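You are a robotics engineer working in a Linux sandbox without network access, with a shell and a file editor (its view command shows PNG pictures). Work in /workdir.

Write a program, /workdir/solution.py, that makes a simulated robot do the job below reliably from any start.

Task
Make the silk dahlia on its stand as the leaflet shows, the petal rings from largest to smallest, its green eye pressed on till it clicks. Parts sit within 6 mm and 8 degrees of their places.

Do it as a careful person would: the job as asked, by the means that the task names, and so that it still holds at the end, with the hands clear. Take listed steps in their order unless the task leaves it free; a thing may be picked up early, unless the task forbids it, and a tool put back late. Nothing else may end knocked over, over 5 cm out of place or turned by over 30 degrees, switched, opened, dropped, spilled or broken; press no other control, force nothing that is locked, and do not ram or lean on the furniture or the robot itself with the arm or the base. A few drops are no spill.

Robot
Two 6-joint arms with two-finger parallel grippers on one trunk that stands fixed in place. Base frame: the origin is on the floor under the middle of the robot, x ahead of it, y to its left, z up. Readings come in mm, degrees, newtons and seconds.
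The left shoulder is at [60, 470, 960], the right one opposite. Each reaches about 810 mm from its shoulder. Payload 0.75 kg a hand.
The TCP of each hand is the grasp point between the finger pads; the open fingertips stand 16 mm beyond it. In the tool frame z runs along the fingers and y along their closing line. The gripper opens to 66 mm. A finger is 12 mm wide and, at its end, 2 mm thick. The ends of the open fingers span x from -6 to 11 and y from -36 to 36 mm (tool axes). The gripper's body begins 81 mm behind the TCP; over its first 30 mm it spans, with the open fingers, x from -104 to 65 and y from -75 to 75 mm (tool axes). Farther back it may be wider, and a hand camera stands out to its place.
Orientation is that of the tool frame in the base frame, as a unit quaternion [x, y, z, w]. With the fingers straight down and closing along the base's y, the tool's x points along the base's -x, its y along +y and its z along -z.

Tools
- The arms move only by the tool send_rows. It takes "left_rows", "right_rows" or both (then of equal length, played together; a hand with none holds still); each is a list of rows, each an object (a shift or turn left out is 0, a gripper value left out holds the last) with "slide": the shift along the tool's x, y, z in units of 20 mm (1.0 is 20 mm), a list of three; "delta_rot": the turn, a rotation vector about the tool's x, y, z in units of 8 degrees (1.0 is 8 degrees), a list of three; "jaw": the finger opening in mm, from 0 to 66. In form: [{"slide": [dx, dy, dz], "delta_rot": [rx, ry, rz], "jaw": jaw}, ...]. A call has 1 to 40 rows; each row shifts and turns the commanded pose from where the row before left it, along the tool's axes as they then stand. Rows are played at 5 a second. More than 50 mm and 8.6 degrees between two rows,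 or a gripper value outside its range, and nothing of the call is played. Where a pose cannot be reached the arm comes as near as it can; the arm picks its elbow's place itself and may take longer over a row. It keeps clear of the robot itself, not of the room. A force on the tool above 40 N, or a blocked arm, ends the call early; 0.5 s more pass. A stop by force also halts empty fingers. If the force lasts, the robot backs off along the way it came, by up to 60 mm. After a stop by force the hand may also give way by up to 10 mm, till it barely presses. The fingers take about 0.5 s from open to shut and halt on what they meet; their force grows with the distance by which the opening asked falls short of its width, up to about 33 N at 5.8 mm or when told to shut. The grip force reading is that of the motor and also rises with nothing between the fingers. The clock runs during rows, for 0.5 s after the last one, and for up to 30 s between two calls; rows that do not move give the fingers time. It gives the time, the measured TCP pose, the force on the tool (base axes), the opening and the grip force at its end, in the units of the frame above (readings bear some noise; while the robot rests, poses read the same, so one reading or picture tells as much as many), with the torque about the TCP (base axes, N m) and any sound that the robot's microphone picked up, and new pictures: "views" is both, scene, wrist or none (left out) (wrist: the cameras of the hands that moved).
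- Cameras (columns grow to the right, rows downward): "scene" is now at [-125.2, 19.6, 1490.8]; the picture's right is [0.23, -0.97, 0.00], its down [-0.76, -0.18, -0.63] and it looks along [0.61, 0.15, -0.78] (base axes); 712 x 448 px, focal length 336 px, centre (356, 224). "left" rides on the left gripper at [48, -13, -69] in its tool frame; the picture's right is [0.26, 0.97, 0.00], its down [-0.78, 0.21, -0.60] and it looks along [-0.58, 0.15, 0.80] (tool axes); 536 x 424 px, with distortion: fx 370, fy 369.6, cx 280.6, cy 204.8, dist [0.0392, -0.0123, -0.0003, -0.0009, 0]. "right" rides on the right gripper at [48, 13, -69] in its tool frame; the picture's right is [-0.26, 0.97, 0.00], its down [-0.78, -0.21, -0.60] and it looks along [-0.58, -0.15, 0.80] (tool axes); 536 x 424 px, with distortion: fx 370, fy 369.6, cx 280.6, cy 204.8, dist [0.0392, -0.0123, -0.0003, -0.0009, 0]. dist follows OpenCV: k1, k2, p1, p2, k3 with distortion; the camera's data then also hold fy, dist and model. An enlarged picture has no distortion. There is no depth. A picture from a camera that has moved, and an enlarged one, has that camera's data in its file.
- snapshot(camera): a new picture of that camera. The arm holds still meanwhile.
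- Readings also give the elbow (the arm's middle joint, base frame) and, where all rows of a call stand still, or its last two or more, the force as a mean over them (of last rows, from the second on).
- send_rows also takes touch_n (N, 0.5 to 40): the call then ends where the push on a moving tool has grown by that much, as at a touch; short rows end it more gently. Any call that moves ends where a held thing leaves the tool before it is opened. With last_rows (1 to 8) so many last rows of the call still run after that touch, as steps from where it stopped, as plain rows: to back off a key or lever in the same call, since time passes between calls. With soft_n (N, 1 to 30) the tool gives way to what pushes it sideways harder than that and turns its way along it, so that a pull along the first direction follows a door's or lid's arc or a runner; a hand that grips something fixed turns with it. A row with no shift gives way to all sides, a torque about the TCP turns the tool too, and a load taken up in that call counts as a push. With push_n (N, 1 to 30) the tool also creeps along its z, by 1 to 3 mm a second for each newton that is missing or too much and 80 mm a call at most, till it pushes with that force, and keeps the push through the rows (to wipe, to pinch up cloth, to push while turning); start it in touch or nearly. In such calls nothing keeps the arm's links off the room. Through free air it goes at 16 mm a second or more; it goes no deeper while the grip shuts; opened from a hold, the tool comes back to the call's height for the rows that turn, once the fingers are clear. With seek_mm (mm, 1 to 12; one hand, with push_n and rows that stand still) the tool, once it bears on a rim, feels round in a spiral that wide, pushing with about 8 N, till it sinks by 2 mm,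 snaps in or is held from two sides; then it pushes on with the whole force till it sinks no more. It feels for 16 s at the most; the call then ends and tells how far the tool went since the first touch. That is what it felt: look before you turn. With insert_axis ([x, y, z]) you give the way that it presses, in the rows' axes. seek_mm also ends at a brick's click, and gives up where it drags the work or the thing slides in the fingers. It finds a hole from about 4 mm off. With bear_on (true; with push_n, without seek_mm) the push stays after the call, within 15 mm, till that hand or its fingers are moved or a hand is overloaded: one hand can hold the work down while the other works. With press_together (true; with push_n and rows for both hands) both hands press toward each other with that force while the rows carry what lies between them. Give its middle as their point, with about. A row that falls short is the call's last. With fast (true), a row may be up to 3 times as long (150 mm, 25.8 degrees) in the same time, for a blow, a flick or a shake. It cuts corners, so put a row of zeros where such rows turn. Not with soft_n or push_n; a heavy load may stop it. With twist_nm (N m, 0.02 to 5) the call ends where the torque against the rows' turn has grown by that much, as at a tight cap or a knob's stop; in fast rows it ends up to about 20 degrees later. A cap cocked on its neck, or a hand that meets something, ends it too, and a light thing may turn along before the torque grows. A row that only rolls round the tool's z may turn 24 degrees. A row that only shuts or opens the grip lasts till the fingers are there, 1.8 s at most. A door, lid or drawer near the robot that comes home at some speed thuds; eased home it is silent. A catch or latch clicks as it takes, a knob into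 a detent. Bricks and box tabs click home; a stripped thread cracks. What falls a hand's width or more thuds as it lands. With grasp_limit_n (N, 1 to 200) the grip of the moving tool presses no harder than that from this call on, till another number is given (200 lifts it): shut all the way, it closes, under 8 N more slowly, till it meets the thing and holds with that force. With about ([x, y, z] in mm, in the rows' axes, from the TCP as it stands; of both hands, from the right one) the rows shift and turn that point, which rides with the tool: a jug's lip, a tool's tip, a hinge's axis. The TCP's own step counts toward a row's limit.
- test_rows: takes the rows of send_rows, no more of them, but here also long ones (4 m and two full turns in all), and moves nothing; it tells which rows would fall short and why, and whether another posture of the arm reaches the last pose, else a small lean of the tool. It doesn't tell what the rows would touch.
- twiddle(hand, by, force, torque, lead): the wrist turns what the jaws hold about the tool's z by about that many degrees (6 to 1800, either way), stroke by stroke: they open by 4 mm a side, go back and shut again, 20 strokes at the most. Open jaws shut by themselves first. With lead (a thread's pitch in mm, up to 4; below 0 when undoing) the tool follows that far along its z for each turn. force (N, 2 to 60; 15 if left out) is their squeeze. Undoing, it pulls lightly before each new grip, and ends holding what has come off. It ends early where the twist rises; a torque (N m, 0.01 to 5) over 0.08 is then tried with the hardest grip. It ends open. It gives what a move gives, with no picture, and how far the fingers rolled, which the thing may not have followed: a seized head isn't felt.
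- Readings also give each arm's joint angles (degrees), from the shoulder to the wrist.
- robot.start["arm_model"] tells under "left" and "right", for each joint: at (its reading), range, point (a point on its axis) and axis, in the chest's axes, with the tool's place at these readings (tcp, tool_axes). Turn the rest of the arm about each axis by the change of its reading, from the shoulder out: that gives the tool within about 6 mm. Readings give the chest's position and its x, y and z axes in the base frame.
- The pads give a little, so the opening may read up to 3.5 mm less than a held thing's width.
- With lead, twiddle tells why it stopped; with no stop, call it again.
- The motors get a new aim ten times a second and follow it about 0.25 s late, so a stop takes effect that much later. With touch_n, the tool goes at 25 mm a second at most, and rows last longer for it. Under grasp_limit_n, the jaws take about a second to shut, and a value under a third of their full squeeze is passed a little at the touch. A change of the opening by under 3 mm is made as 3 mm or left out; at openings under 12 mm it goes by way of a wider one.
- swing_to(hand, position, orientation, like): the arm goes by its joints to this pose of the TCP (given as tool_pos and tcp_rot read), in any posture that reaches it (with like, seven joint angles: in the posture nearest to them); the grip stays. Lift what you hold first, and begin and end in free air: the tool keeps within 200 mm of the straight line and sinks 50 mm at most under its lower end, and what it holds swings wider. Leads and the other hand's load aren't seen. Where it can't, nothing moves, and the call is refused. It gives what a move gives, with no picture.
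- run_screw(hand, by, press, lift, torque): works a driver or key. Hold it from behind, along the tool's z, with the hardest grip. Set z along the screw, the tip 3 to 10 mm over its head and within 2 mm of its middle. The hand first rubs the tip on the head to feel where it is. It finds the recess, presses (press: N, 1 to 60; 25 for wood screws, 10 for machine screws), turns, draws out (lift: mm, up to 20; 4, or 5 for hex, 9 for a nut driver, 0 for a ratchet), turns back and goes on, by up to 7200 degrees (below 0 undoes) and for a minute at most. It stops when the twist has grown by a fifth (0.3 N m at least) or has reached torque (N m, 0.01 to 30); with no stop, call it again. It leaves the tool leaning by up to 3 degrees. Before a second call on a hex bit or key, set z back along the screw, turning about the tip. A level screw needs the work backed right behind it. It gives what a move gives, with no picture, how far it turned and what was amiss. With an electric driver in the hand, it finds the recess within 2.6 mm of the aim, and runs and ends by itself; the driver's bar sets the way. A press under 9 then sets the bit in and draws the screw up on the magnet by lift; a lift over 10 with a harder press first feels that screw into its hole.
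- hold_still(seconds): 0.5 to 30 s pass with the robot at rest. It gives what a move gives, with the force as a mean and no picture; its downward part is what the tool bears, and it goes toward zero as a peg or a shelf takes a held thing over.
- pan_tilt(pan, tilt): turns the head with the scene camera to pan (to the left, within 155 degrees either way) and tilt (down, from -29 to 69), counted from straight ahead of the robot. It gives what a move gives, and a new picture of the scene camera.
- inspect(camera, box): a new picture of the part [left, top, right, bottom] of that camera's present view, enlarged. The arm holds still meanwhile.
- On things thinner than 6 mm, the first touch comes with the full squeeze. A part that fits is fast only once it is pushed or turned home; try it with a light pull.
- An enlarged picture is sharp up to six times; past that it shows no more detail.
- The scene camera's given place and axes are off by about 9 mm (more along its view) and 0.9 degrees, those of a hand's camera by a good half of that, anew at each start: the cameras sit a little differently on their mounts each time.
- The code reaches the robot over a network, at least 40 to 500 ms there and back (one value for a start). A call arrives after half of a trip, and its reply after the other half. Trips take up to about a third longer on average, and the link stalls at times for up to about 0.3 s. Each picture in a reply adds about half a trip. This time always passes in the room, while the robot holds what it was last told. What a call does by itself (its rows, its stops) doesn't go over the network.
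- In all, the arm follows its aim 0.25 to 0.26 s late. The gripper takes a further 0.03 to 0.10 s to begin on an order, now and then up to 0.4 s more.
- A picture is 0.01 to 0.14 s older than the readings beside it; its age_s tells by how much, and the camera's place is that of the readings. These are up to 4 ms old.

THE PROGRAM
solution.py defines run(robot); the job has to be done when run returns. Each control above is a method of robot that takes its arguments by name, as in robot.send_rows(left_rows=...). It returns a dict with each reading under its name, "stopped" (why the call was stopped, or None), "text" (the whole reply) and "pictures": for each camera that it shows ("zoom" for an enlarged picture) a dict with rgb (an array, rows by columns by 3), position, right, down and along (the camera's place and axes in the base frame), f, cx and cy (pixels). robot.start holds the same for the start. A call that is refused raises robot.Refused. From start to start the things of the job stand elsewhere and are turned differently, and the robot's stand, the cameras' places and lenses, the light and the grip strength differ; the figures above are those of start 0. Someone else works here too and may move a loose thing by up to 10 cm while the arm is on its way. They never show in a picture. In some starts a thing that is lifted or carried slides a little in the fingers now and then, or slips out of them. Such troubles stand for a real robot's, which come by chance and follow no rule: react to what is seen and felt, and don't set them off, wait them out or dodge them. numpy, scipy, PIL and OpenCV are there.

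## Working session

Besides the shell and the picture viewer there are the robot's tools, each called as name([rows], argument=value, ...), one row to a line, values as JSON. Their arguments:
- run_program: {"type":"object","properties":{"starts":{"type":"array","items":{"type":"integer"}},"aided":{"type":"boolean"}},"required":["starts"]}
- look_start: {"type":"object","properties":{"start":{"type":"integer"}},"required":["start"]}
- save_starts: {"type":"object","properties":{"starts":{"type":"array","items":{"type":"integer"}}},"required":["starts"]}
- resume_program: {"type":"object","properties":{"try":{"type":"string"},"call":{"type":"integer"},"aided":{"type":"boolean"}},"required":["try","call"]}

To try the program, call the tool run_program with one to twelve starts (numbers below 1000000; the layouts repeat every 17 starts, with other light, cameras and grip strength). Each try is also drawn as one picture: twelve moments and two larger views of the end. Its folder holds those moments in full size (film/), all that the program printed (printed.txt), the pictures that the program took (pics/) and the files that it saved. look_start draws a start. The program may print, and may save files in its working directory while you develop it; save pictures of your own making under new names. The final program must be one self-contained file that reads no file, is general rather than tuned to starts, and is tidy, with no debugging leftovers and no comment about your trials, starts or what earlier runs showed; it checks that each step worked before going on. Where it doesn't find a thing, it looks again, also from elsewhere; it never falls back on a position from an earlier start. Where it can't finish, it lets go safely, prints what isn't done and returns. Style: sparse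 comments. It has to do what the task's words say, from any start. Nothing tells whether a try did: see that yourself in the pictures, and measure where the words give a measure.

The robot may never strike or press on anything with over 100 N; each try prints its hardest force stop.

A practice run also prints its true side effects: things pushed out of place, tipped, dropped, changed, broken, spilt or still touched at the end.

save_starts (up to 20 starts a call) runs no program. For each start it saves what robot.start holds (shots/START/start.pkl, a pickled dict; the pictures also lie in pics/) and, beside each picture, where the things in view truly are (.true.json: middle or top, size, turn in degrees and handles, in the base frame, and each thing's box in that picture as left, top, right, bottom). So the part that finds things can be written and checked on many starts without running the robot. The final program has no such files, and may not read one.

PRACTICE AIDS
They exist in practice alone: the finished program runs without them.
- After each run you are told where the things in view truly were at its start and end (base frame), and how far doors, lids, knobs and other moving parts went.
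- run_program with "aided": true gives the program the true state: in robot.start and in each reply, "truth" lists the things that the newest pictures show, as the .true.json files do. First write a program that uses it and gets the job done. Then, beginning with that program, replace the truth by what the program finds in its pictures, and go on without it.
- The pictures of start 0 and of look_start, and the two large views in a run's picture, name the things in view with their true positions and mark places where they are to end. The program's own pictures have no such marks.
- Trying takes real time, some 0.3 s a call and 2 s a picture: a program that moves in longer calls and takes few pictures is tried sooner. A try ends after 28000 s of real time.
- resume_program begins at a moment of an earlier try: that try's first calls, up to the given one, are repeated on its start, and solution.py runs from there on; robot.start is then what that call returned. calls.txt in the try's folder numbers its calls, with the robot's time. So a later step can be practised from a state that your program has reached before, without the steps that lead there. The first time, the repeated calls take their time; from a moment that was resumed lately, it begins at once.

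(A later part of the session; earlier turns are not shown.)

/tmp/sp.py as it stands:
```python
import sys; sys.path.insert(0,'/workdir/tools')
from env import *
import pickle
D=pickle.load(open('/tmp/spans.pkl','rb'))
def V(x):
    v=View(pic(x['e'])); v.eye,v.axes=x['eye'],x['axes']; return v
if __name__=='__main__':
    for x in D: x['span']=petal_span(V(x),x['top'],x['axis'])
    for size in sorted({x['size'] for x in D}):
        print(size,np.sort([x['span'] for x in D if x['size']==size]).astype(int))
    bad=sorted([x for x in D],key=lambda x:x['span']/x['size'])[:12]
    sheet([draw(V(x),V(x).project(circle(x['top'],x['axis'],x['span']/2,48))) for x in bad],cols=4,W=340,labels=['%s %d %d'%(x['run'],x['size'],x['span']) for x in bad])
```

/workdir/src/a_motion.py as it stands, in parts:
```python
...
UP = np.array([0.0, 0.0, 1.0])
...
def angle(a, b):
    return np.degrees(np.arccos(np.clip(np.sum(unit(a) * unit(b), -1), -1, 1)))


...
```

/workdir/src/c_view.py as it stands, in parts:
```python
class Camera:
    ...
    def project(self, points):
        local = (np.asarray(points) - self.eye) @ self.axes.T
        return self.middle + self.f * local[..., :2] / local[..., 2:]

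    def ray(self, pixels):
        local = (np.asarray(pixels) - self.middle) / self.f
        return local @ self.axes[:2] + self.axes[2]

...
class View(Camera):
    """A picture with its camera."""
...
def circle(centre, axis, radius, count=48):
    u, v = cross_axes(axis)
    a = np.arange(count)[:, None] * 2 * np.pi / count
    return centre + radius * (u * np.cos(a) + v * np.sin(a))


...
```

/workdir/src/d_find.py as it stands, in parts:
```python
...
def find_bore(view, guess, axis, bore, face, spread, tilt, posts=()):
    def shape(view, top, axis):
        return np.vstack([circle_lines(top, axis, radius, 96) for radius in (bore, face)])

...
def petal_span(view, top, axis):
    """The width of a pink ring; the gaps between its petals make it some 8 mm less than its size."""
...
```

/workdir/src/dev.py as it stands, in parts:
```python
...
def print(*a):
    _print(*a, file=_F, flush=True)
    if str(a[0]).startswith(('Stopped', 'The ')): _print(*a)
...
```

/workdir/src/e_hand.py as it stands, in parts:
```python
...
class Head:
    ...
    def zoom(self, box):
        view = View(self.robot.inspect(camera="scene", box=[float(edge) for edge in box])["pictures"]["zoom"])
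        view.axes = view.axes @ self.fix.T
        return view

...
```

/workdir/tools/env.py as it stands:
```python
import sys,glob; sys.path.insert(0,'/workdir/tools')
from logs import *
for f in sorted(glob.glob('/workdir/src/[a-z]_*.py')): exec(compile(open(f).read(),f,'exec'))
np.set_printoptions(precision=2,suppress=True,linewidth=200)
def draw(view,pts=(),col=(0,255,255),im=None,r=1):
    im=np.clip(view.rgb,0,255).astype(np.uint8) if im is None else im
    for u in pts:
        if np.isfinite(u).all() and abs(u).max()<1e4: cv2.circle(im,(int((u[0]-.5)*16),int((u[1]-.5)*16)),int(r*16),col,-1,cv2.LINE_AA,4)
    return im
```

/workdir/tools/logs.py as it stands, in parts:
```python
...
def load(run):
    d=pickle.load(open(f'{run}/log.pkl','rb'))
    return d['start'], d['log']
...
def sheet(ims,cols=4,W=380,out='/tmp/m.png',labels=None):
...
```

```bash
cd /workdir && cat src/a_motion.py src/b_plan.py; sed -n 500,530p src/g_job.py; cat src/dev.py
```

```text
import contextlib
import copy
import itertools

import cv2
import numpy as np
from scipy import ndimage
from scipy.optimize import least_squares, linear_sum_assignment
from scipy.spatial.transform import Rotation

UP = np.array([0.0, 0.0, 1.0])
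HANDS = ("left", "right")


class Trouble(Exception):
    """A step did not work."""


def unit(v):
    v = np.asarray(v, float)
    return v / np.linalg.norm(v, axis=-1, keepdims=True)


def norm(v):
    return np.linalg.norm(v, axis=-1)


def turn(vector):
    return Rotation.from_rotvec(vector, degrees=True).as_matrix()


def turn_of(matrix):
    return Rotation.from_matrix(matrix).as_rotvec(degrees=True)


def angle(a, b):
    return np.degrees(np.arccos(np.clip(np.sum(unit(a) * unit(b), -1), -1, 1)))


def turn_onto(a, b):
    axis = np.cross(a, b)
    return turn(unit(axis) * angle(a, b)) if norm(axis) > 1e-9 else np.eye(3)


def heading(degrees):
    a = np.radians(degrees)
    return np.stack([np.cos(a), np.sin(a), np.zeros_like(a)], -1)


def across(v, axis):
    return v - np.sum(v * axis, -1, keepdims=True) * axis


def cross_axes(axis):
    u = unit(np.cross(axis, [0, 1, 0] if abs(axis[1]) < 0.9 else [1, 0, 0]))
    return u, np.cross(axis, u)


def leaning(axis, toward, lean):
    """Tool axes with the fingers leaning off -axis and the hand camera on top."""
    toward = unit(across(toward, axis))
    c, s = np.cos(np.radians(lean)), np.sin(np.radians(lean))
    x, z = toward * c + axis * s, toward * s - axis * c
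    return np.stack([x, np.cross(z, x), z], -1)


def leanings(axis, leans):
    """Tool axes for these leans toward all sides, and the lean of each."""
    sides = circle(0, axis, 1, 72)
    return np.array([leaning(axis, toward, lean) for lean in leans for toward in sides]), np.repeat(leans, len(sides))


def lean_of(axis):
    """The lean of the fingers against an axis that is given in the tool's frame."""
    return np.degrees(np.arctan2(axis[0], -axis[2]))


class Arm:
    """Kinematics, and moves that allow for the sag and friction of the joints."""

    LOW = np.array([-170, -100, 24, -168, -100, -170.0])  # a nearly straight elbow could bend the wrong way
    HIGH = np.array([170, 67, 170, 168, 120, 170.0])

    def __init__(self, robot, hand):
        self.robot, self.hand = robot, hand
        model = robot.start["arm_model"][hand]
        points = np.array(model["point"]) + robot.start["chest position"]
        tcp = np.array(model["tcp"]) + robot.start["chest position"]
        self.shoulder = points[1]
        self.links = norm(np.diff([points[1], points[3], points[5], tcp], axis=0))
        self.crook = np.degrees(np.arctan2(60, 300))
        self.signs = np.array([-1, 1, 1, -1, 1, -1] if hand == "left" else [1] * 6)
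        self.side = 1 if hand == "left" else -1
        self.zero, self.aim, self.bias, self.offset = np.zeros(6), np.zeros(6), np.zeros(3), np.zeros(3)
        self.read(robot.start)
        self.fix, self.way, self.heard_click = np.zeros((6, 2)), np.zeros(6), False
        self.aim = self.q + self.slack(self.q)[0]
        self.doubt = np.tile(np.diag([0.3, 0.15]) ** 2, (6, 1, 1))

    def read(self, reply):
        name = self.hand + "_"
        self.reply = reply
        self.width = reply[name + "gripper_width"]
        self.force = np.array(reply[name + "contact_force"], float)
        self.motors = np.array(reply[name + "joint angles"])[[0, 1, 3, 4, 5, 6]] * self.signs
        self.told = np.array(reply[name + "tool_pos"], float), Rotation.from_quat(reply[name + "tcp_rot"]).as_matrix()
        self.locate(self.told[0] + self.bias, self.told[1])

    def locate(self, p, R):
        """The true pose from one that the motors give."""
        self.motors = self.ik(p + self.offset, R, self.motors)
        self.correct(self.zero)

    def correct(self, zero, shift=0.0):
        """Set the joints' offsets, and shift the whole arm."""
        self.aim, self.zero = self.aim + zero - self.zero, zero
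        self.shoulder, self.offset = self.shoulder + shift, self.offset + shift
        self.q = self.motors + self.zero
        self.p, self.R = self.fk(self.q)

    def chain(self, q):
        """Elbow, wrist, TCP and tool axes."""
        q = np.asarray(q, float)
        out = heading(q[..., 0])
        upper, fore = np.radians(q[..., 1:2] + self.crook), np.radians(q[..., 1:2] + q[..., 2:3])
        elbow = self.shoulder + self.links[0] * (out * np.sin(upper) + UP * np.cos(upper))
        wrist = elbow + self.links[1] * (out * np.sin(fore) + UP * np.cos(fore))
        R = self.forearm(q[..., 0], q[..., 1] + q[..., 2])
        R = R @ Rotation.from_euler("ZYZ", q[..., 3:], degrees=True).as_matrix()
        return elbow, wrist, wrist + self.links[2] * R[..., 2], R

    @staticmethod
    def forearm(waist, slope):
        return Rotation.from_euler("ZY", np.stack([waist, slope], -1), degrees=True).as_matrix()

    def fk(self, q):
        return self.chain(q)[2:]

    def ik(self, p, R, near=None):
        """Joint angles, elbow up; out of reach the elbow comes out straight."""
        a, b, c = self.links
        w = p - c * R[..., 2] - self.shoulder
        far = np.minimum(norm(w), a + b - 1e-6)
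        waist = np.degrees(np.arctan2(w[..., 1], w[..., 0]))
        slope = np.degrees(np.arctan2(norm(w[..., :2]), w[..., 2]))
        upper = slope - np.degrees(np.arccos(np.clip((a * a + far * far - b * b) / (2 * a * far), -1, 1)))
        fore = slope + np.degrees(np.arccos(np.clip((b * b + far * far - a * a) / (2 * b * far), -1, 1)))
        M = np.swapaxes(self.forearm(waist, fore), -1, -2) @ R
        wrist = np.degrees([np.arctan2(M[..., 1, 2], M[..., 0, 2]), np.arccos(np.clip(M[..., 2, 2], -1, 1)),
                            np.arctan2(M[..., 2, 1], -M[..., 2, 0])])
        q = np.stack([waist, upper - self.crook, fore - upper + self.crook, *wrist], -1)
        if near is None:
            return q
        both = np.array([q, q * [1, 1, 1, 1, -1, 1] + [0, 0, 0, 180, 0, 180]])
        both = near + (both - near + 180) % 360 - 180
        return both[np.argmin(norm(both - near))]

    def margin(self, q):
        return np.minimum(q - self.zero - self.LOW, self.HIGH - q + self.zero).min(-1)

    def slack(self, q):
        """Sag and half the friction band of each joint, in degrees of command."""
        load = norm((self.chain(q)[1] - self.shoulder)[:2]) / 420
        sag = np.array([0, -load, -0.5 * np.sin(np.radians(q[1] + q[2])), 0, -0.05, 0])
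        band = np.array([0.12, 0.35 + 0.38 * load, 0.43, 0.2, 0.2, 0.22])
        return sag + self.fix[:, 0], np.maximum(band + self.fix[:, 1], 0.03)

    def rows(self, start, goal):
        """The fewest rows from one aim to another, and the aim after each."""
        count = int(np.abs(goal - start).max() / 12)
        while True:
            count += 1
            aims = np.linspace(start, goal, count + 1)
            p, R = self.fk(aims - self.zero)
            slides = np.einsum("nji,nj->ni", R[:-1], np.diff(p, axis=0))
            turns = turn_of(np.swapaxes(R[:-1], 1, 2) @ R[1:])
            if norm(slides).max() < 46 and norm(turns).max() < 8.3:
                return [({"slide": (slide / 20).tolist(), "delta_rot": (spin / 8).tolist()}, aim)
                        for slide, spin, aim in zip(slides, turns, aims[1:])]

    def send(self, aims, jaw=None, rest=1, **options):
        aims = [self.aim, *aims]
        steps = [step for pair in zip(aims, aims[1:]) for step in self.rows(*pair)] + [({}, aims[-1]) for _ in range(rest)]
        if jaw is not None:
            steps[0][0]["jaw"] = float(np.clip(jaw, 0, 66))
        for first in range(0, len(steps), 40):
            rows, aims = zip(*steps[first:first + 40])
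            self.read(self.robot.send_rows(**{self.hand + "_rows": list(rows)}, **options))
            self.aim = aims[-1]
            self.heard_click |= any(word in str(self.reply.get("heard")) for word in ("snap", "click"))
            if self.reply["stopped"] or "out of reach" in self.reply["text"]:
                self.aim, self.way = self.q, np.zeros(6)
                self.doubt[:, 0, 0] += 1
                raise Trouble(self.reply["stopped"] or "the arm fell short of a pose")

    def follow(self, path, jaw=None, **options):
        """Go through joint angles; each joint's command leads by its friction."""
        start, path = self.q, np.array(path)
        ways = np.diff(np.vstack([start, path]), axis=0)
        ways = np.clip(ways * len(path) / [0.03, 0.03, 0.04, 0.1, 0.1, 0.1], -1, 1)
        aims = []
        for q, way in zip([start, *path], [ways[0], *ways]):
            sag, band = self.slack(q)
            aims.append(q + sag + band * way)
        self.way = ways[-1]
        self.send(aims, jaw, **options)
        self.learn(path[-1] - self.q, ways[-1], norm(path[-1] - start))

    def learn(self, short, way, travel):
        """Update each joint's sag and friction; a stretched arm tells little about them."""
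        bend = np.sin(np.radians(np.clip(1.5 * (self.q[2] - self.crook), 3, 90)))
        noise = np.array([0.1, 0.1 / bend, 0.18 / bend, 0.4, 0.3 / bend, 0.4]) ** 2
        for j in range(6):
            self.doubt[j] += np.diag([0.03 ** 2 + min(0.008 * travel, 0.3) ** 2, 0.01 ** 2])
            if abs(way[j]) == 1:
                h = np.array([1, way[j]])
                gain = self.doubt[j] @ h / (h @ self.doubt[j] @ h + noise[j])
                self.fix[j] += gain * np.clip(short[j], -2, 2)
                self.doubt[j] -= np.outer(gain, h @ self.doubt[j])

    def line(self, p, R, step):
        spin = turn_of(R @ self.R.T)
        count = int(max(norm(p - self.p) / step, norm(spin) / 6)) + 1
        path = [self.q]
        for s in np.arange(1, count + 1) / count:
            path.append(self.ik(self.p + (p - self.p) * s, turn(spin * s) @ self.R, path[-1]))
        return np.array(path[1:])

    def move(self, p, R=None, step=20, **options):
        path = self.line(np.asarray(p, float), self.R if R is None else R, step)
        if self.margin(path).min() < min(self.margin(self.q), 0) - 3.5:
            raise Trouble("a pose is out of reach")
        self.follow(path, **options)

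    def rise(self, height):
        """Go straight up, and inward as far as the arm's length calls for."""
        goals = self.p + UP * height - heading(self.q[0]) * np.linspace(0, 2 * height, 15)[:, None]
        self.move(goals[np.argmax(np.minimum(self.ik(goals, self.R)[:, 2], 28))], step=10)

    def creep(self, goal, point, way=-UP, within=0.4):
        """A short step of a point of the tool: onward with the arm, sideways with the wrist, whose friction is least."""
        miss = goal - self.at(point)
        p, R = self.fk(self.q + 0.01 * np.eye(6)[3:5])
        step = np.linalg.solve(np.vstack([(p + R @ point - self.at(point)) / 0.01, way]).T, miss)
        if norm(across(miss, way)) < within:
            step = np.array([0, 0, miss @ way])
        p, R = self.fk(self.aim)
        aim = self.ik(p + way * max(step[2], 0), R, self.aim)
        aim[3:5] += 0.8 * step[:2]
        turning = np.where(np.abs(aim - self.aim) > 0.06, np.sign(aim - self.aim), self.way)
        aim[3:5] += 0.125 * (turning - self.way)[3:5] * step[:2].any()
        self.way = turning
        self.send(np.linspace(self.aim, aim, int(norm(miss) / 4) + 2)[1:])

    def lower(self, goal, point, heights, way=-UP, within=0.4):
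        """Creep through these heights over the goal; False if something blocks the way."""
        for height in heights:
            self.creep(goal - way * height, point, way, within)
            if self.force[2] > 6.5:
                return False
        return True

    def hover(self, goal, point, height, within, way=-UP):
        for _ in range(8):
            if self.aside(goal, point, way) > within:
                self.creep(goal - way * height, point, way)

    def reach_for(self, goal, point, clear, way):
        """Line up at a clear height and creep to the goal; gives by how much the point stays short."""
        self.lower(goal, point, [clear + 4, clear + 1], way)
        self.hover(goal, point, clear, 0.9, way)
        free = self.lower(goal, point, np.linspace(clear, 0, int(clear / 3.5) + 2)[1:], way, 0.7)
        for _ in range(4):
            if free and ((goal - self.at(point)) @ way > 0.7 or self.aside(goal, point, way) > 1.2):
                free = self.lower(goal, point, [0], way, 0.7)
        return (goal - self.at(point)) @ way

    def sink(self, goal, point, depth):
        """Go down past the goal in small steps; False if the load lands there."""
        for _ in range(9):
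            height = (self.at(point) - goal)[2]
            if height < -depth or not self.lower(goal, point, [height - 2.5], within=0.9 if height > 1 else 5):
                break
        return (self.at(point) - goal)[2] < -depth

    def unload(self):
        """Take the push off the tool, so that it doesn't jump when it comes free."""
        if self.force[2] > 4:
            self.follow([self.q])

    def aside(self, goal, point, way=-UP):
        return norm(across(goal - self.at(point), way))

    def at(self, point):
        return self.p + self.R @ point

    def arc(self, start, goal):
        count = int(max(norm(self.fk(goal)[0] - self.fk(start)[0]) / 35, np.abs(goal - start).max() / 7)) + 1
        return np.linspace(start, goal, count + 1)[1:]

    def swing(self, q):
        p, R = self.fk(q - self.zero)
        self.read(self.robot.swing_to(hand=self.hand, position=p.tolist(),
                                      orientation=Rotation.from_matrix(R).as_quat().tolist(),
                                      like=np.insert(q * self.signs, 2, 0).tolist()))
        self.aim, self.way = np.array(q, float), np.zeros(6)

    def grip(self, jaw, **options):
        self.send([], jaw, rest=2, **options)


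TABLE = 740.0
BOARD, STAND_TOP = TABLE + 8, TABLE + 40
AREA = (200, 1000), (-650, 660)
PARK = np.array([0, -35, 115, 0, 90, 0.0])
# The hand as balls in tool axes: x, y, z, radius.
HAND_BALLS = np.array(
    [(0, s * y, z, r) for s in (-1, 1) for y, z, r in ((20, -25, 19), (24, -52, 28), (28, -90, 28), (58, -90, 26))]
    + [(52, 0, -76, 27), (-84, 12, -112, 26), (-84, -12, -112, 26), (-50, 0, -115, 24), (0, 0, -92, 30),
       (0, 0, -130, 38), (0, 0, -165, 38), (0, 0, -200, 42)], float)
OPEN_FINGERS = np.array([(0, 0, 8, 8), (0, -32, 8, 9), (0, 32, 8, 9), (0, -38, -15, 14), (0, 38, -15, 14)], float)
NOTHING = np.zeros((0, 4))


def gap_to(points, posts):
    """Distance from points to upright posts (x, y, radius, top); below zero inside."""
    gap = np.full(points.shape[:-1], np.inf)
    for x, y, radius, top in posts:
        aside, above = norm(points[..., :2] - [x, y]) - radius, points[..., 2] - top
        gap = np.minimum(gap, np.hypot(np.maximum(aside, 0), np.maximum(above, 0)) + np.minimum(np.maximum(aside, above), 0))
    return gap


def body(arm, q, load):
    """Centres and radii of the balls that make up the forearm, the hand and its load."""
    elbow, wrist, tcp, R = arm.chain(np.atleast_2d(q))
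    balls = np.vstack([HAND_BALLS, load])
    hand = tcp[:, None] + np.einsum("nij,kj->nki", R, balls[:, :3])
    links = wrist[:, None] + (elbow - wrist)[:, None] * np.linspace(0.15, 1, 6)[:, None]
    return np.concatenate([hand, links], 1), np.r_[balls[:, 3], [38] * 6]


def shadow(hand):
    """An arm as posts for the other one to keep off."""
    points, radii = body(hand, hand.q, hand.load_balls())
    return [(x, y, radius + 10, z + radius + 10) for (x, y, z), radius in zip(points[0], radii)]


def clearance(arm, q, posts, load):
    """Least gap between the arm with its load and the table, the wall, the robot's platform or the posts."""
    points, radii = body(arm, q, load)
    x, y, z = np.moveaxis(points, -1, 0)
    platform = np.hypot(np.maximum(x - 180, 0), np.maximum(z - 836, 0))
    gap = np.min([z - BOARD, y - AREA[1][0], platform, gap_to(points, [*posts, (*arm.shoulder[:2], 75, 1000)])], 0)
    return (gap - radii).min(1)


def rate_poses(arm, p, R, posts, load):
    """Joint angles and a cost for each pose; the cost is infinite where it can't be used."""
    q = arm.ik(p, R)
    gap, margin = clearance(arm, q, posts, load), arm.margin(q)
    cost = (np.maximum(25 - gap, 0) / 8) ** 2 + (np.maximum(14 - margin, 0) / 5) ** 2
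    cost += (np.maximum(32 - q[:, 4], 0) / 7) ** 2 + (q[:, 3] / 70) ** 2
    return q, np.where((gap > 3) & (margin > 0) & (q[:, 4] > 12), cost, np.inf)


def route(arm, goal, posts, load):
    """A path of joint angles to the goal that keeps off the posts, by lifting the hand or else by tucking the arm in."""
    def lifted(q, height):
        p, R = arm.fk(q)
        path = [q]
        for z in np.arange(p[2] + 30, height + 30, 30):
            for pull in (0, 15, 30, 60):
                spot = np.r_[p[:2], min(z, height)] - heading(q[0]) * pull
                step = arm.ik(spot, R, path[-1])
                if arm.margin(step) > 0 and step[2] > min(q[2], 28):
                    p = spot
                    path.append(step)
                    break
        return path

    ends = arm.fk(np.array([arm.q, goal]))[0]
    tight = clearance(arm, [arm.q, goal], posts, load)
    best = None
    for tuck, height in itertools.product((0, 0.3, 0.7), (0, 830, 880, 930, 970, 1000, 1030, 1060, 1100, 1150)):
        rise, fall = lifted(arm.q, height), lifted(goal, height)[::-1]
        turns = [q + tuck * (PARK - q) * [0, 1, 1, 0, 0, 0] for q in (rise[-1], fall[0]) if tuck]
        corners = [rise[-1], *turns, fall[0]]
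        path = np.array([*rise[1:], *(q for pair in zip(corners, corners[1:]) for q in arm.arc(*pair)), *fall[1:]])
        dense = np.linspace(np.vstack([arm.q, path[:-1]]), path, 4)[1:].reshape(-1, 6)
        tcp = arm.fk(dense)[0]
        away = norm(tcp[:, None, :2] - ends[:, :2])
        spare = clearance(arm, dense, posts, load) - np.minimum((tight + 0.5 * away).min(1) - 4, 25)
        spare = min(spare.min(), (tcp[:, 2] - np.minimum((ends[:, 2] + away).min(1) - 5, 825)).min())
        if best is None or spare > best[0] + 1:
            best = spare, path
        if spare >= 0:
            break
    return best[1]

    def grasp(self, hand, part, top, axis):
        """Close the fingers on a part; gives the way they came."""
        depth = part.depth if axis[2] > -0.5 else part.length - part.depth
        way = -UP if part is self.eye else -axis
        point, grip = part.grip_point(hand), top - axis * depth
        R = self.choose_grasp(hand, part, grip, axis, way)
        clear = part.rim + part.depth + 7 if part.outside else part.depth + 5
        self.go(hand, hand.ik(grip - way * (clear + 35) - R @ point, R), jaw=part.jaw)
        hand.move(grip - way * (clear + 10) - R @ point, R, 8, rest=2)
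        poses, mark = self.hub(hand, part, top, axis, 6, 14)
        if mark < 0.4:
            raise Trouble(f"the {part.name} has moved")
        grip = poses[0][0] - (poses[0][1] if part is self.eye else axis) * depth
        for _ in range(3):
            short = hand.reach_for(grip, point, clear, way)
            note('at', hand.R.T @ (hand.at(point) - grip), 'up %.1f' % short, hand.force, 'tilt %.0f' % angle(axis, UP), 'lean %.0f' % angle(-R[:, 2], axis))
            if short > -2 or not part.outside:
                break
            hand.move(grip - way * (clear + 10) - R @ point, R, 8)
        if short > 3:
            raise Trouble(f"the fingers don't get at the {part.name}")
        hand.unload()
        hand.grip(0, grasp_limit_n=200 if part is self.eye else 10 if part.outside else 15)
        hand.load, hand.held = part, (hand.R.T @ (grip + axis * depth - hand.p), hand.R.T @ axis)
        part.place, part.seen_axis, part.leaves = None, None, part.leaves @ hand.R
        self.in_hand(hand)
        if not self.well_held(hand):
            hand.release(part.jaw)
            raise Trouble(f"the grip on the {part.name} is poor")
        return way


import pickle as _pickle, traceback as _tb, time as _time
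class Spy:
    def __init__(s, robot):
        s._r = robot; s.start = robot.start; s.Refused = robot.Refused; s.log = []; s.tag = None; s.n = 0; s.truth = {}
        s.t = 0
    def __getattr__(s, name):
        f = getattr(s._r, name)
        def call(**k):
            s.n += 1
            r = f(**k)
            e = {a: b for a, b in r.items() if a not in ('pictures', 'arm_model')}
            e['pictures'] = {c: {**{a: b for a, b in p.items() if a != 'rgb'}, 'png': cv2.imencode('.jpg', p['rgb'][..., ::-1], [cv2.IMWRITE_JPEG_QUALITY, 96, cv2.IMWRITE_JPEG_SAMPLING_FACTOR, cv2.IMWRITE_JPEG_SAMPLING_FACTOR_444])[1]} for c, p in (r.get('pictures') or {}).items()}
            s.t = r.get('t', s.t)
            if r.get('heard'): print('  [%d] HEARD' % s.n, r['heard'])
            if r.get('stopped'): print('  [%d] STOP' % s.n, r['stopped'])
            s.log.append(dict(n=s.n, call=name, args=k, tag=s.tag, r=e))
            return r
        return call
    def save(s):
        _pickle.dump(dict(start=s.start, log=s.log), open('log.pkl', 'wb'))
np.set_printoptions(precision=2, suppress=True, linewidth=200)
_F = open('notes.txt', 'w')
_print = print
def print(*a):
    _print(*a, file=_F, flush=True)
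    if str(a[0]).startswith(('Stopped', 'The ')): _print(*a)
def note(*a): print('  [%d]' % SPY.n, *a)
_run = run
def run(robot):
    global SPY
    SPY = Spy(robot)
    try:
        _run(SPY)
    except Exception:
        print(_tb.format_exc()); _print(_tb.format_exc()[-300:])
    SPY.save()
    print('END calls', SPY.n, 'cpu', round(_time.process_time()))
_fs = find_shape
def find_shape(view, guess, axes, shape, *a, **k):
    out = _fs(view, guess, axes, shape, *a, **k)
    if 'SPY' in globals() and shape.__name__ != 'eye_lines':
        SPY.log[-1].setdefault('shape', []).append((shape.__name__, view.eye, view.axes, guess, axes, [x for x in a if not callable(x)], out))
    return out
_fb = find_bore
def find_bore(view, *a):
    out = _fb(view, *a)
    if 'SPY' in globals(): SPY.log[-1].setdefault('bore', []).append((view.eye, view.axes, a, out))
    return out
_run2 = run
def run(robot):
    import resource
    _run2(robot)
    print('rss', resource.getrusage(resource.RUSAGE_SELF).ru_maxrss // 1024)
```

```bash
cd /workdir && ls runs/063_start152/pics | sed -n '1,5p'; ls runs/063_start152/pics | grep -E '^(79|80|81|82|83)' | grep png | tr '\n' ' '; cat tools/pics.py; cat tools/spans.py; ls /tmp/sp*.py
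```

```text
000_left.json
000_left.png
000_right.json
000_right.png
000_scene.json
790_zoom.png 792_zoom.png 794_zoom.png 795_zoom.png 798_zoom.png 799_zoom.png 801_zoom.png 802_zoom.png 803_zoom.png 812_zoom.png 813_zoom.png 814_zoom.png 815_zoom.png 816_zoom.png 817_zoom.png 819_zoom.png 820_zoom.png 821_zoom.png 822_zoom.png 823_zoom.png 824_zoom.png 827_zoom.png 829_zoom.png 830_zoom.png 833_zoom.png 834_zoom.png 836_zoom.png 837_zoom.png 838_zoom.png # pics.py RUN from to [cols] [W]: the program's hand pictures of a run without log
import sys,json; sys.path.insert(0,'/workdir/tools')
from logs import *
run,a,b=sys.argv[1],int(sys.argv[2]),int(sys.argv[3]); ims=[];lab=[]
for f in sorted(glob.glob(run+'/pics/*zoom.png'),key=lambda f:int(f.split('/')[-1].split('_')[0])):
    n=int(f.split('/')[-1].split('_')[0]); im=cv2.imread(f)
    if a<=n<=b and im.shape[1]<600: ims.append(im[...,::-1]); lab.append(n)
cols=int(sys.argv[4]) if len(sys.argv)>4 else 8
sheet(ims,cols,1400//cols,labels=lab); print(len(ims))
import sys; sys.path.insert(0,'/workdir/tools')
from env import *
import re, pickle, os
data=[]
for d in sorted(glob.glob('/workdir/runs/04[6-9]*')+glob.glob('/workdir/runs/05[01]*')+glob.glob('/workdir/runs/06*')):
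    if not os.path.exists(d+'/log.pkl'): continue
    txt=open(d+'/notes.txt').read(); s,L=load(d)
    for m in re.finditer(r"== put_on \['(124|110|96|82|62) mm ring'\](.*?)(?===|\Z)",txt,re.S):
        for n in map(int,re.findall(r"\[(\d+)\]    view",m.group(2))):
            a,b=L[n-1],L[n]
            if b['call']!='inspect' or 'bore' not in a or 'bore' in b: continue
            eye,axes,args,(poses,mark)=a['bore'][-1]
            T=[t for t in a['r'].get('truth',[]) if t['name']=='petal ring']
            if not T: continue
            t=min(T,key=lambda t:norm(np.array(t['centre'])-poses[0][0]))
            top,axis=min(poses,key=lambda p:abs(angle(p[1],UP)-t.get('tilt',0)))
            data.append(dict(run=d[-12:],n=n+1,size=t['size'][0],want=int(m.group(1)),e={'r':{'pictures':b['r']['pictures']}},eye=eye,axes=axes,top=top,axis=axis))
pickle.dump(data,open('/tmp/spans.pkl','wb')); print(len(data))
/tmp/sp.py
/tmp/sp2.py
/tmp/span.py
```

```bash
cd /workdir && python3 tools/pics.py runs/063_start152 790 840 6; cat /tmp/sp2.py; cat tools/env.py; cat tools/logs.py
```

```text
16
import sys; sys.path.insert(0,'/tmp')
from sp import *
def span(view, top, axis, pct, fill):
    radii = np.arange(15, 85)
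    pixels = view.project(top + circle(0, axis, 1, 96)[:, None] * radii[:, None])
    red, green, blue = np.moveaxis(view.colours(pixels), -1, 0)
    pink = (red + blue - 2 * green) / (red + green + blue + 10)
    inside = pink >= 0.6 * np.percentile(pink[:, 5], 25)
    if fill: inside = ndimage.maximum_filter1d(inside, 5, 1, origin=-2)
    ends = np.argmax(~inside, 1)
    seen = view.shows(pixels[np.arange(96), ends]) & (ends > 0)
    return 2 * np.percentile(radii[ends[seen]],pct) if seen.any() else 2 * radii[-1]
sizes=[124,110,96,82,62]; rims=[3,11,15,17,19]
for x in D: x['v']=V(x)
for k,pct,fill in ((0,50,0),(0.7,50,0),(0.7,65,0),(0.7,75,0),(1,75,0),(0.7,85,0),(0.7,65,1)):
    out=[]
    for i in range(4):
        f=lambda s:[span(x['v'],x['top']+x['axis']*rims[i]*k,x['axis'],pct,fill) for x in D if x['size']==s]
        a,b=f(sizes[i]),f(sizes[i+1]); out.append('%d: %.0f-%.0f | %.0f'%(sizes[i],min(a),max(a),max(b)))
    print(k,pct,fill,'   '.join(out))
import sys,glob; sys.path.insert(0,'/workdir/tools')
from logs import *
for f in sorted(glob.glob('/workdir/src/[a-z]_*.py')): exec(compile(open(f).read(),f,'exec'))
np.set_printoptions(precision=2,suppress=True,linewidth=200)
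def draw(view,pts=(),col=(0,255,255),im=None,r=1):
    im=np.clip(view.rgb,0,255).astype(np.uint8) if im is None else im
    for u in pts:
        if np.isfinite(u).all() and abs(u).max()<1e4: cv2.circle(im,(int((u[0]-.5)*16),int((u[1]-.5)*16)),int(r*16),col,-1,cv2.LINE_AA,4)
    return im
import pickle, cv2, glob, numpy as np
def load(run):
    d=pickle.load(open(f'{run}/log.pkl','rb'))
    return d['start'], d['log']
def pic(e,cam=None):
    ps=e['r']['pictures']; p=dict(ps[cam] if cam else next(iter(ps.values())))
    p['rgb']=np.ascontiguousarray(cv2.imdecode(p['png'],1)[...,::-1]); return p
def last(start='*'): return sorted(glob.glob(f'runs/*_start{start}'))[-1]
def sheet(ims,cols=4,W=380,out='/tmp/m.png',labels=None):
    ims=[cv2.resize(m,(W,int(m.shape[0]*W/m.shape[1])),interpolation=cv2.INTER_AREA) for m in ims]
    H=max(m.shape[0] for m in ims); rows=(len(ims)+cols-1)//cols
    o=np.zeros((rows*H,cols*W,3),np.uint8)
    for i,m in enumerate(ims):
        if m.ndim==2: m=np.dstack([m]*3)
        o[(i//cols)*H:(i//cols)*H+m.shape[0],(i%cols)*W:(i%cols+1)*W]=m
        if labels: cv2.putText(o,str(labels[i]),((i%cols)*W+2,(i//cols)*H+12),0,.42,(0,255,255),1,cv2.LINE_AA)
    cv2.imwrite(out,o[...,::-1])
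def plot(panels,out='/tmp/m.png',W=1400,H=300):
    ims=[]
    for x,Y,name in panels:
        im=np.full((H,W,3),255,np.uint8); x=np.array(x,float); Y=np.array(Y,float).reshape(len(x),-1); lo,hi=Y.min(),Y.max()
        X=(40+(x-x.min())/np.ptp(x)*(W-50)).astype(int)
        for v in np.linspace(lo,hi,7):
            y=int(H-10-(v-lo)/(hi-lo)*(H-20)); cv2.line(im,(40,y),(W,y),(220,220,220)); cv2.putText(im,'%.1f'%v,(0,y+4),0,.4,(0,0,0))
        for k in range(0,len(x),max(1,len(x)//14)): cv2.putText(im,'%g'%x[k],(X[k],H-2),0,.4,(0,0,0))
        for k,c in zip(range(Y.shape[1]),[(0,0,255),(0,160,0),(255,0,0),(0,160,220),(200,0,200),(0,0,0)]):
            P=np.c_[X,(H-10-(Y[:,k]-lo)/(hi-lo)*(H-20)).astype(int)]
            cv2.polylines(im,[P],False,c,1,cv2.LINE_AA)
            for p in P: cv2.circle(im,tuple(map(int,p)),2,c,-1)
        cv2.putText(im,name,(60,14),0,.5,(0,0,0)); ims.append(im)
    cv2.imwrite(out,np.vstack(ims))
```

View /tmp/m.png

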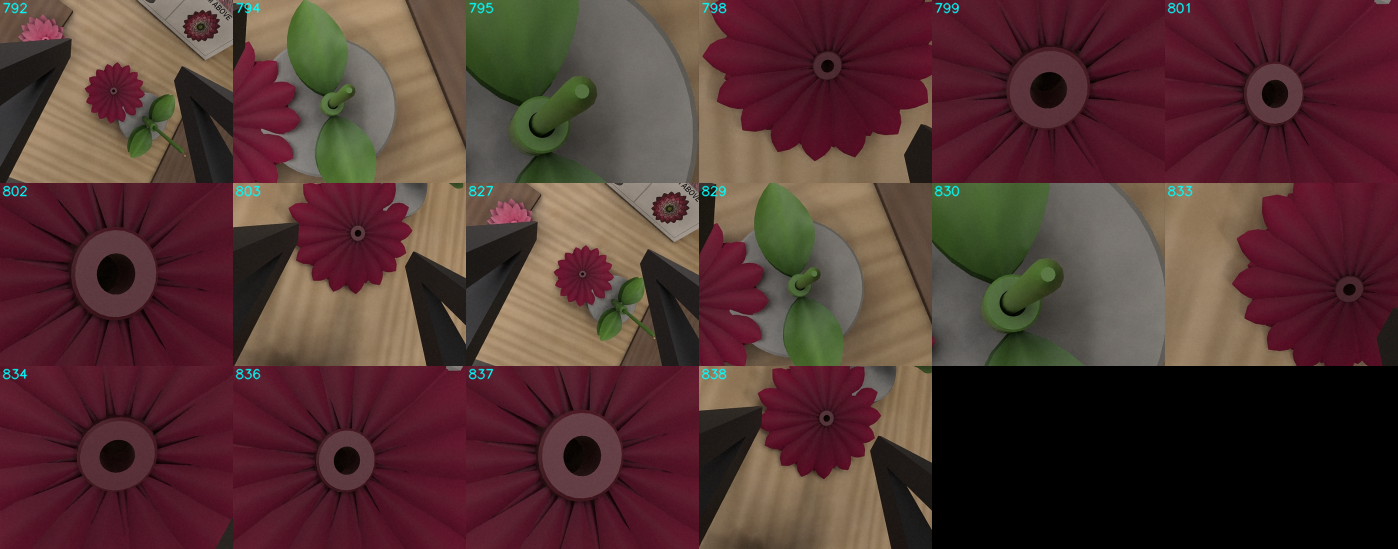

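```bash
cd /workdir && cat runs/063_start152/printed.txt | tail -3; cat > /tmp/a.py <<'E'
import sys,json; sys.path.insert(0,'/workdir/tools')
from env import *
def V(n):
    p=json.load(open(f'/workdir/runs/063_start152/pics/{n}_zoom.json')); p['rgb']=cv2.imread(f'/workdir/runs/063_start152/pics/{n}_zoom.png')[...,::-1].copy()
    return View(p)
print(json.load(open(f'/workdir/runs/063_start152/pics/802_zoom.json')))
ims=[]
for a,b in ((802,803),(837,838)):
    v=V(a); g=v.eye+v.ray(v.size/2)*150
    poses,mark=find_bore(v,g,UP,3.0,6.4,8,56); print(poses,mark)
    w=V(b)
    for top,axis in poses:
        print(angle(axis,UP),petal_span(w,top+2*axis,axis))
        ims.append(draw(w,w.project(circle(top+2*axis,axis,62))))
sheet(ims,4,350)
E
python3 /tmp/a.py
```

```text
Stopped, as a smaller ring lies where the 124 mm ring was expected. Not in place: 124 mm ring, 110 mm ring, 96 mm ring, 82 mm ring, 62 mm ring, 48 mm ring, stamen crown, eye.
{'position': [564.2, 130.0, 910.6], 'right': [-0.8675, -0.1906, 0.4596], 'down': [-0.2588, 0.9618, -0.0897], 'along': [-0.425, -0.1967, -0.8836], 'f': 2215.6, 'cx': 170.1, 'cy': 756.6, 'age_s': 0.12}
[(array([506.5 ,  66.03, 788.98]), array([0.13, 0.36, 0.92])), (array([506.53,  66.03, 788.96]), array([0.61, 0.46, 0.64]))] 0.796875
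22.47546867568678 102.0
50.23693072288731 113.80000000000001
[(array([506.39,  65.74, 789.06]), array([0.13, 0.36, 0.92])), (array([506.42,  65.75, 789.04]), array([0.64, 0.46, 0.62]))] 0.8229166666666666
22.567711810270666 104.0
51.54887181455016 116.0
```

View /tmp/m.png

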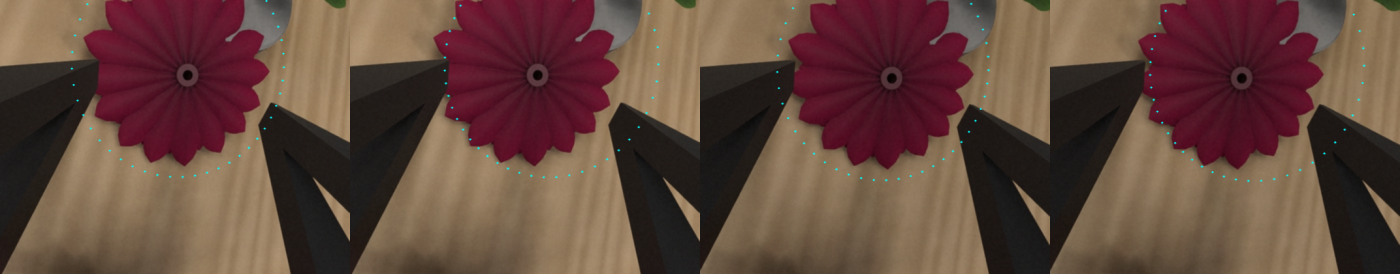

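```bash
cd /workdir && ls runs/063_start152 runs/063_start152/film; cat tools/ends.py; cat runs/063_start152/*.txt | grep -v -E '^[0-9]+ ' | head -50
```

```text
runs/063_start152:
calls.txt
film
film.png
pics
printed.txt
solution.py

runs/063_start152/film:
00_0s.png
01_48s.png
02_87s.png
03_153s.png
04_233s.png
05_332s.png
06_479s.png
07_666s.png
08_875s.png
09_1088s.png
10_1277s.png
11_1463s.png
# ends.py PREFIX...: end state from the logged truth
import sys; sys.path.insert(0,'/workdir/tools')
from logs import *
for d in sorted(sum([glob.glob('runs/'+a+'*') for a in sys.argv[1:]],[])):
    try: s,L=load(d)
    except Exception: continue
    col={}; rest={}
    for e in L:
        for t in e['r'].get('truth',[]):
            if 'collar' in t['name']:
                if 805<t['centre'][2]<835: col[t['centre'][2]>820]=t
            else: rest[t['name'],t['size'][0] if 'ring' in t['name'] else 0]=t
    if len(col)<2: continue
    k=[k for k in col[True] if 'yaw' in k or 'turn' in k][0]
    st=np.array(rest['flower stand',0]['centre']); eye=np.array(rest['flower eye',0]['centre'])
    print(d[5:],'yaw %d'%((col[True][k]-col[False][k]+90)%180-90),'eye %.1f'%np.linalg.norm((eye-st)[:2]),'tilt',max(t.get('tilt',0) for t in [*col.values(),*rest.values()] if t['centre'][2]>800 and 'leaflet' not in t['name']),end=' | ')
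Stopped, as a smaller ring lies where the 124 mm ring was expected. Not in place: 124 mm ring, 110 mm ring, 96 mm ring, 82 mm ring, 62 mm ring, 48 mm ring, stamen crown, eye.
```

View /workdir/runs/063_start152/film.png

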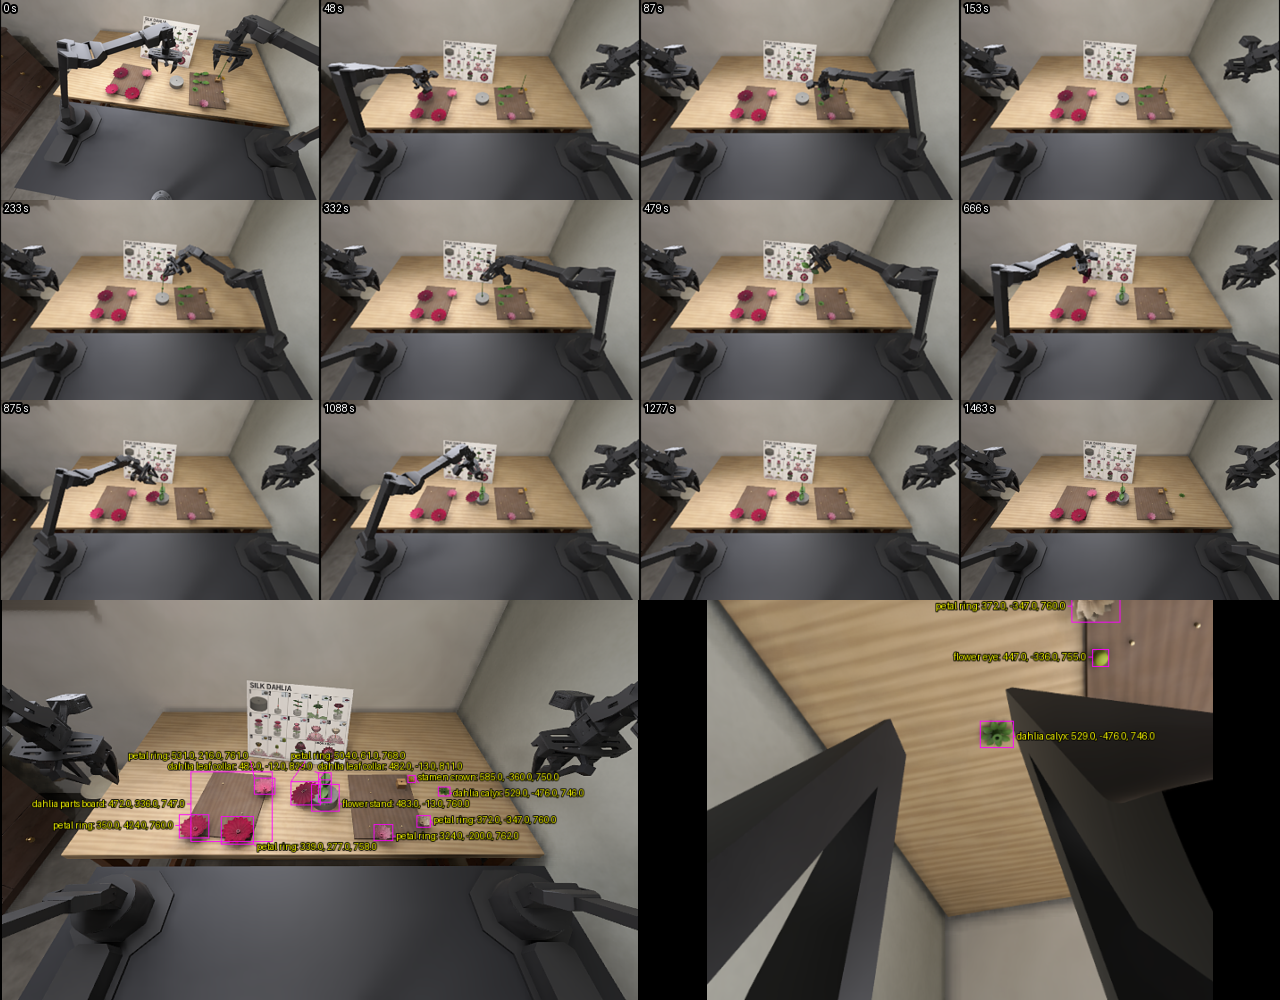

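```bash
cd /workdir && cat > /tmp/a.py <<'E'
import sys,json; sys.path.insert(0,'/workdir/tools')
from logs import *
run='runs/063_start152'
ims=[];lab=[]
for f in sorted(glob.glob(run+'/pics/*zoom.png'),key=lambda f:int(f.split('/')[-1].split('_')[0])):
    n=int(f.split('/')[-1].split('_')[0]); im=cv2.imread(f)
    if im.shape[1]<600 and n>300:
        hsv=cv2.cvtColor(im,cv2.COLOR_BGR2HSV); fr=((hsv[...,0]>160)&(hsv[...,1]>120)).mean()
        if fr>0.12: ims.append(np.clip(im[...,::-1]*1.5,0,255).astype(np.uint8)); lab.append(n)
print(lab)
sheet(ims,7,200,labels=lab)
E
python3 /tmp/a.py
```

```text
[400, 401, 403, 404, 405, 408, 417, 419, 462, 463, 465, 466, 467, 488, 489, 491, 492, 493, 496, 506, 508, 528, 530, 537, 541, 543, 549, 561, 575, 578, 590, 591, 615, 617, 623, 627, 629, 636, 646, 647, 649, 650, 652, 653, 656, 688, 690, 697, 701, 703, 709, 720, 732, 735, 736, 738, 739, 741, 742, 758, 794, 798, 799, 801, 802, 803, 829, 833, 834, 836, 837, 838]
```

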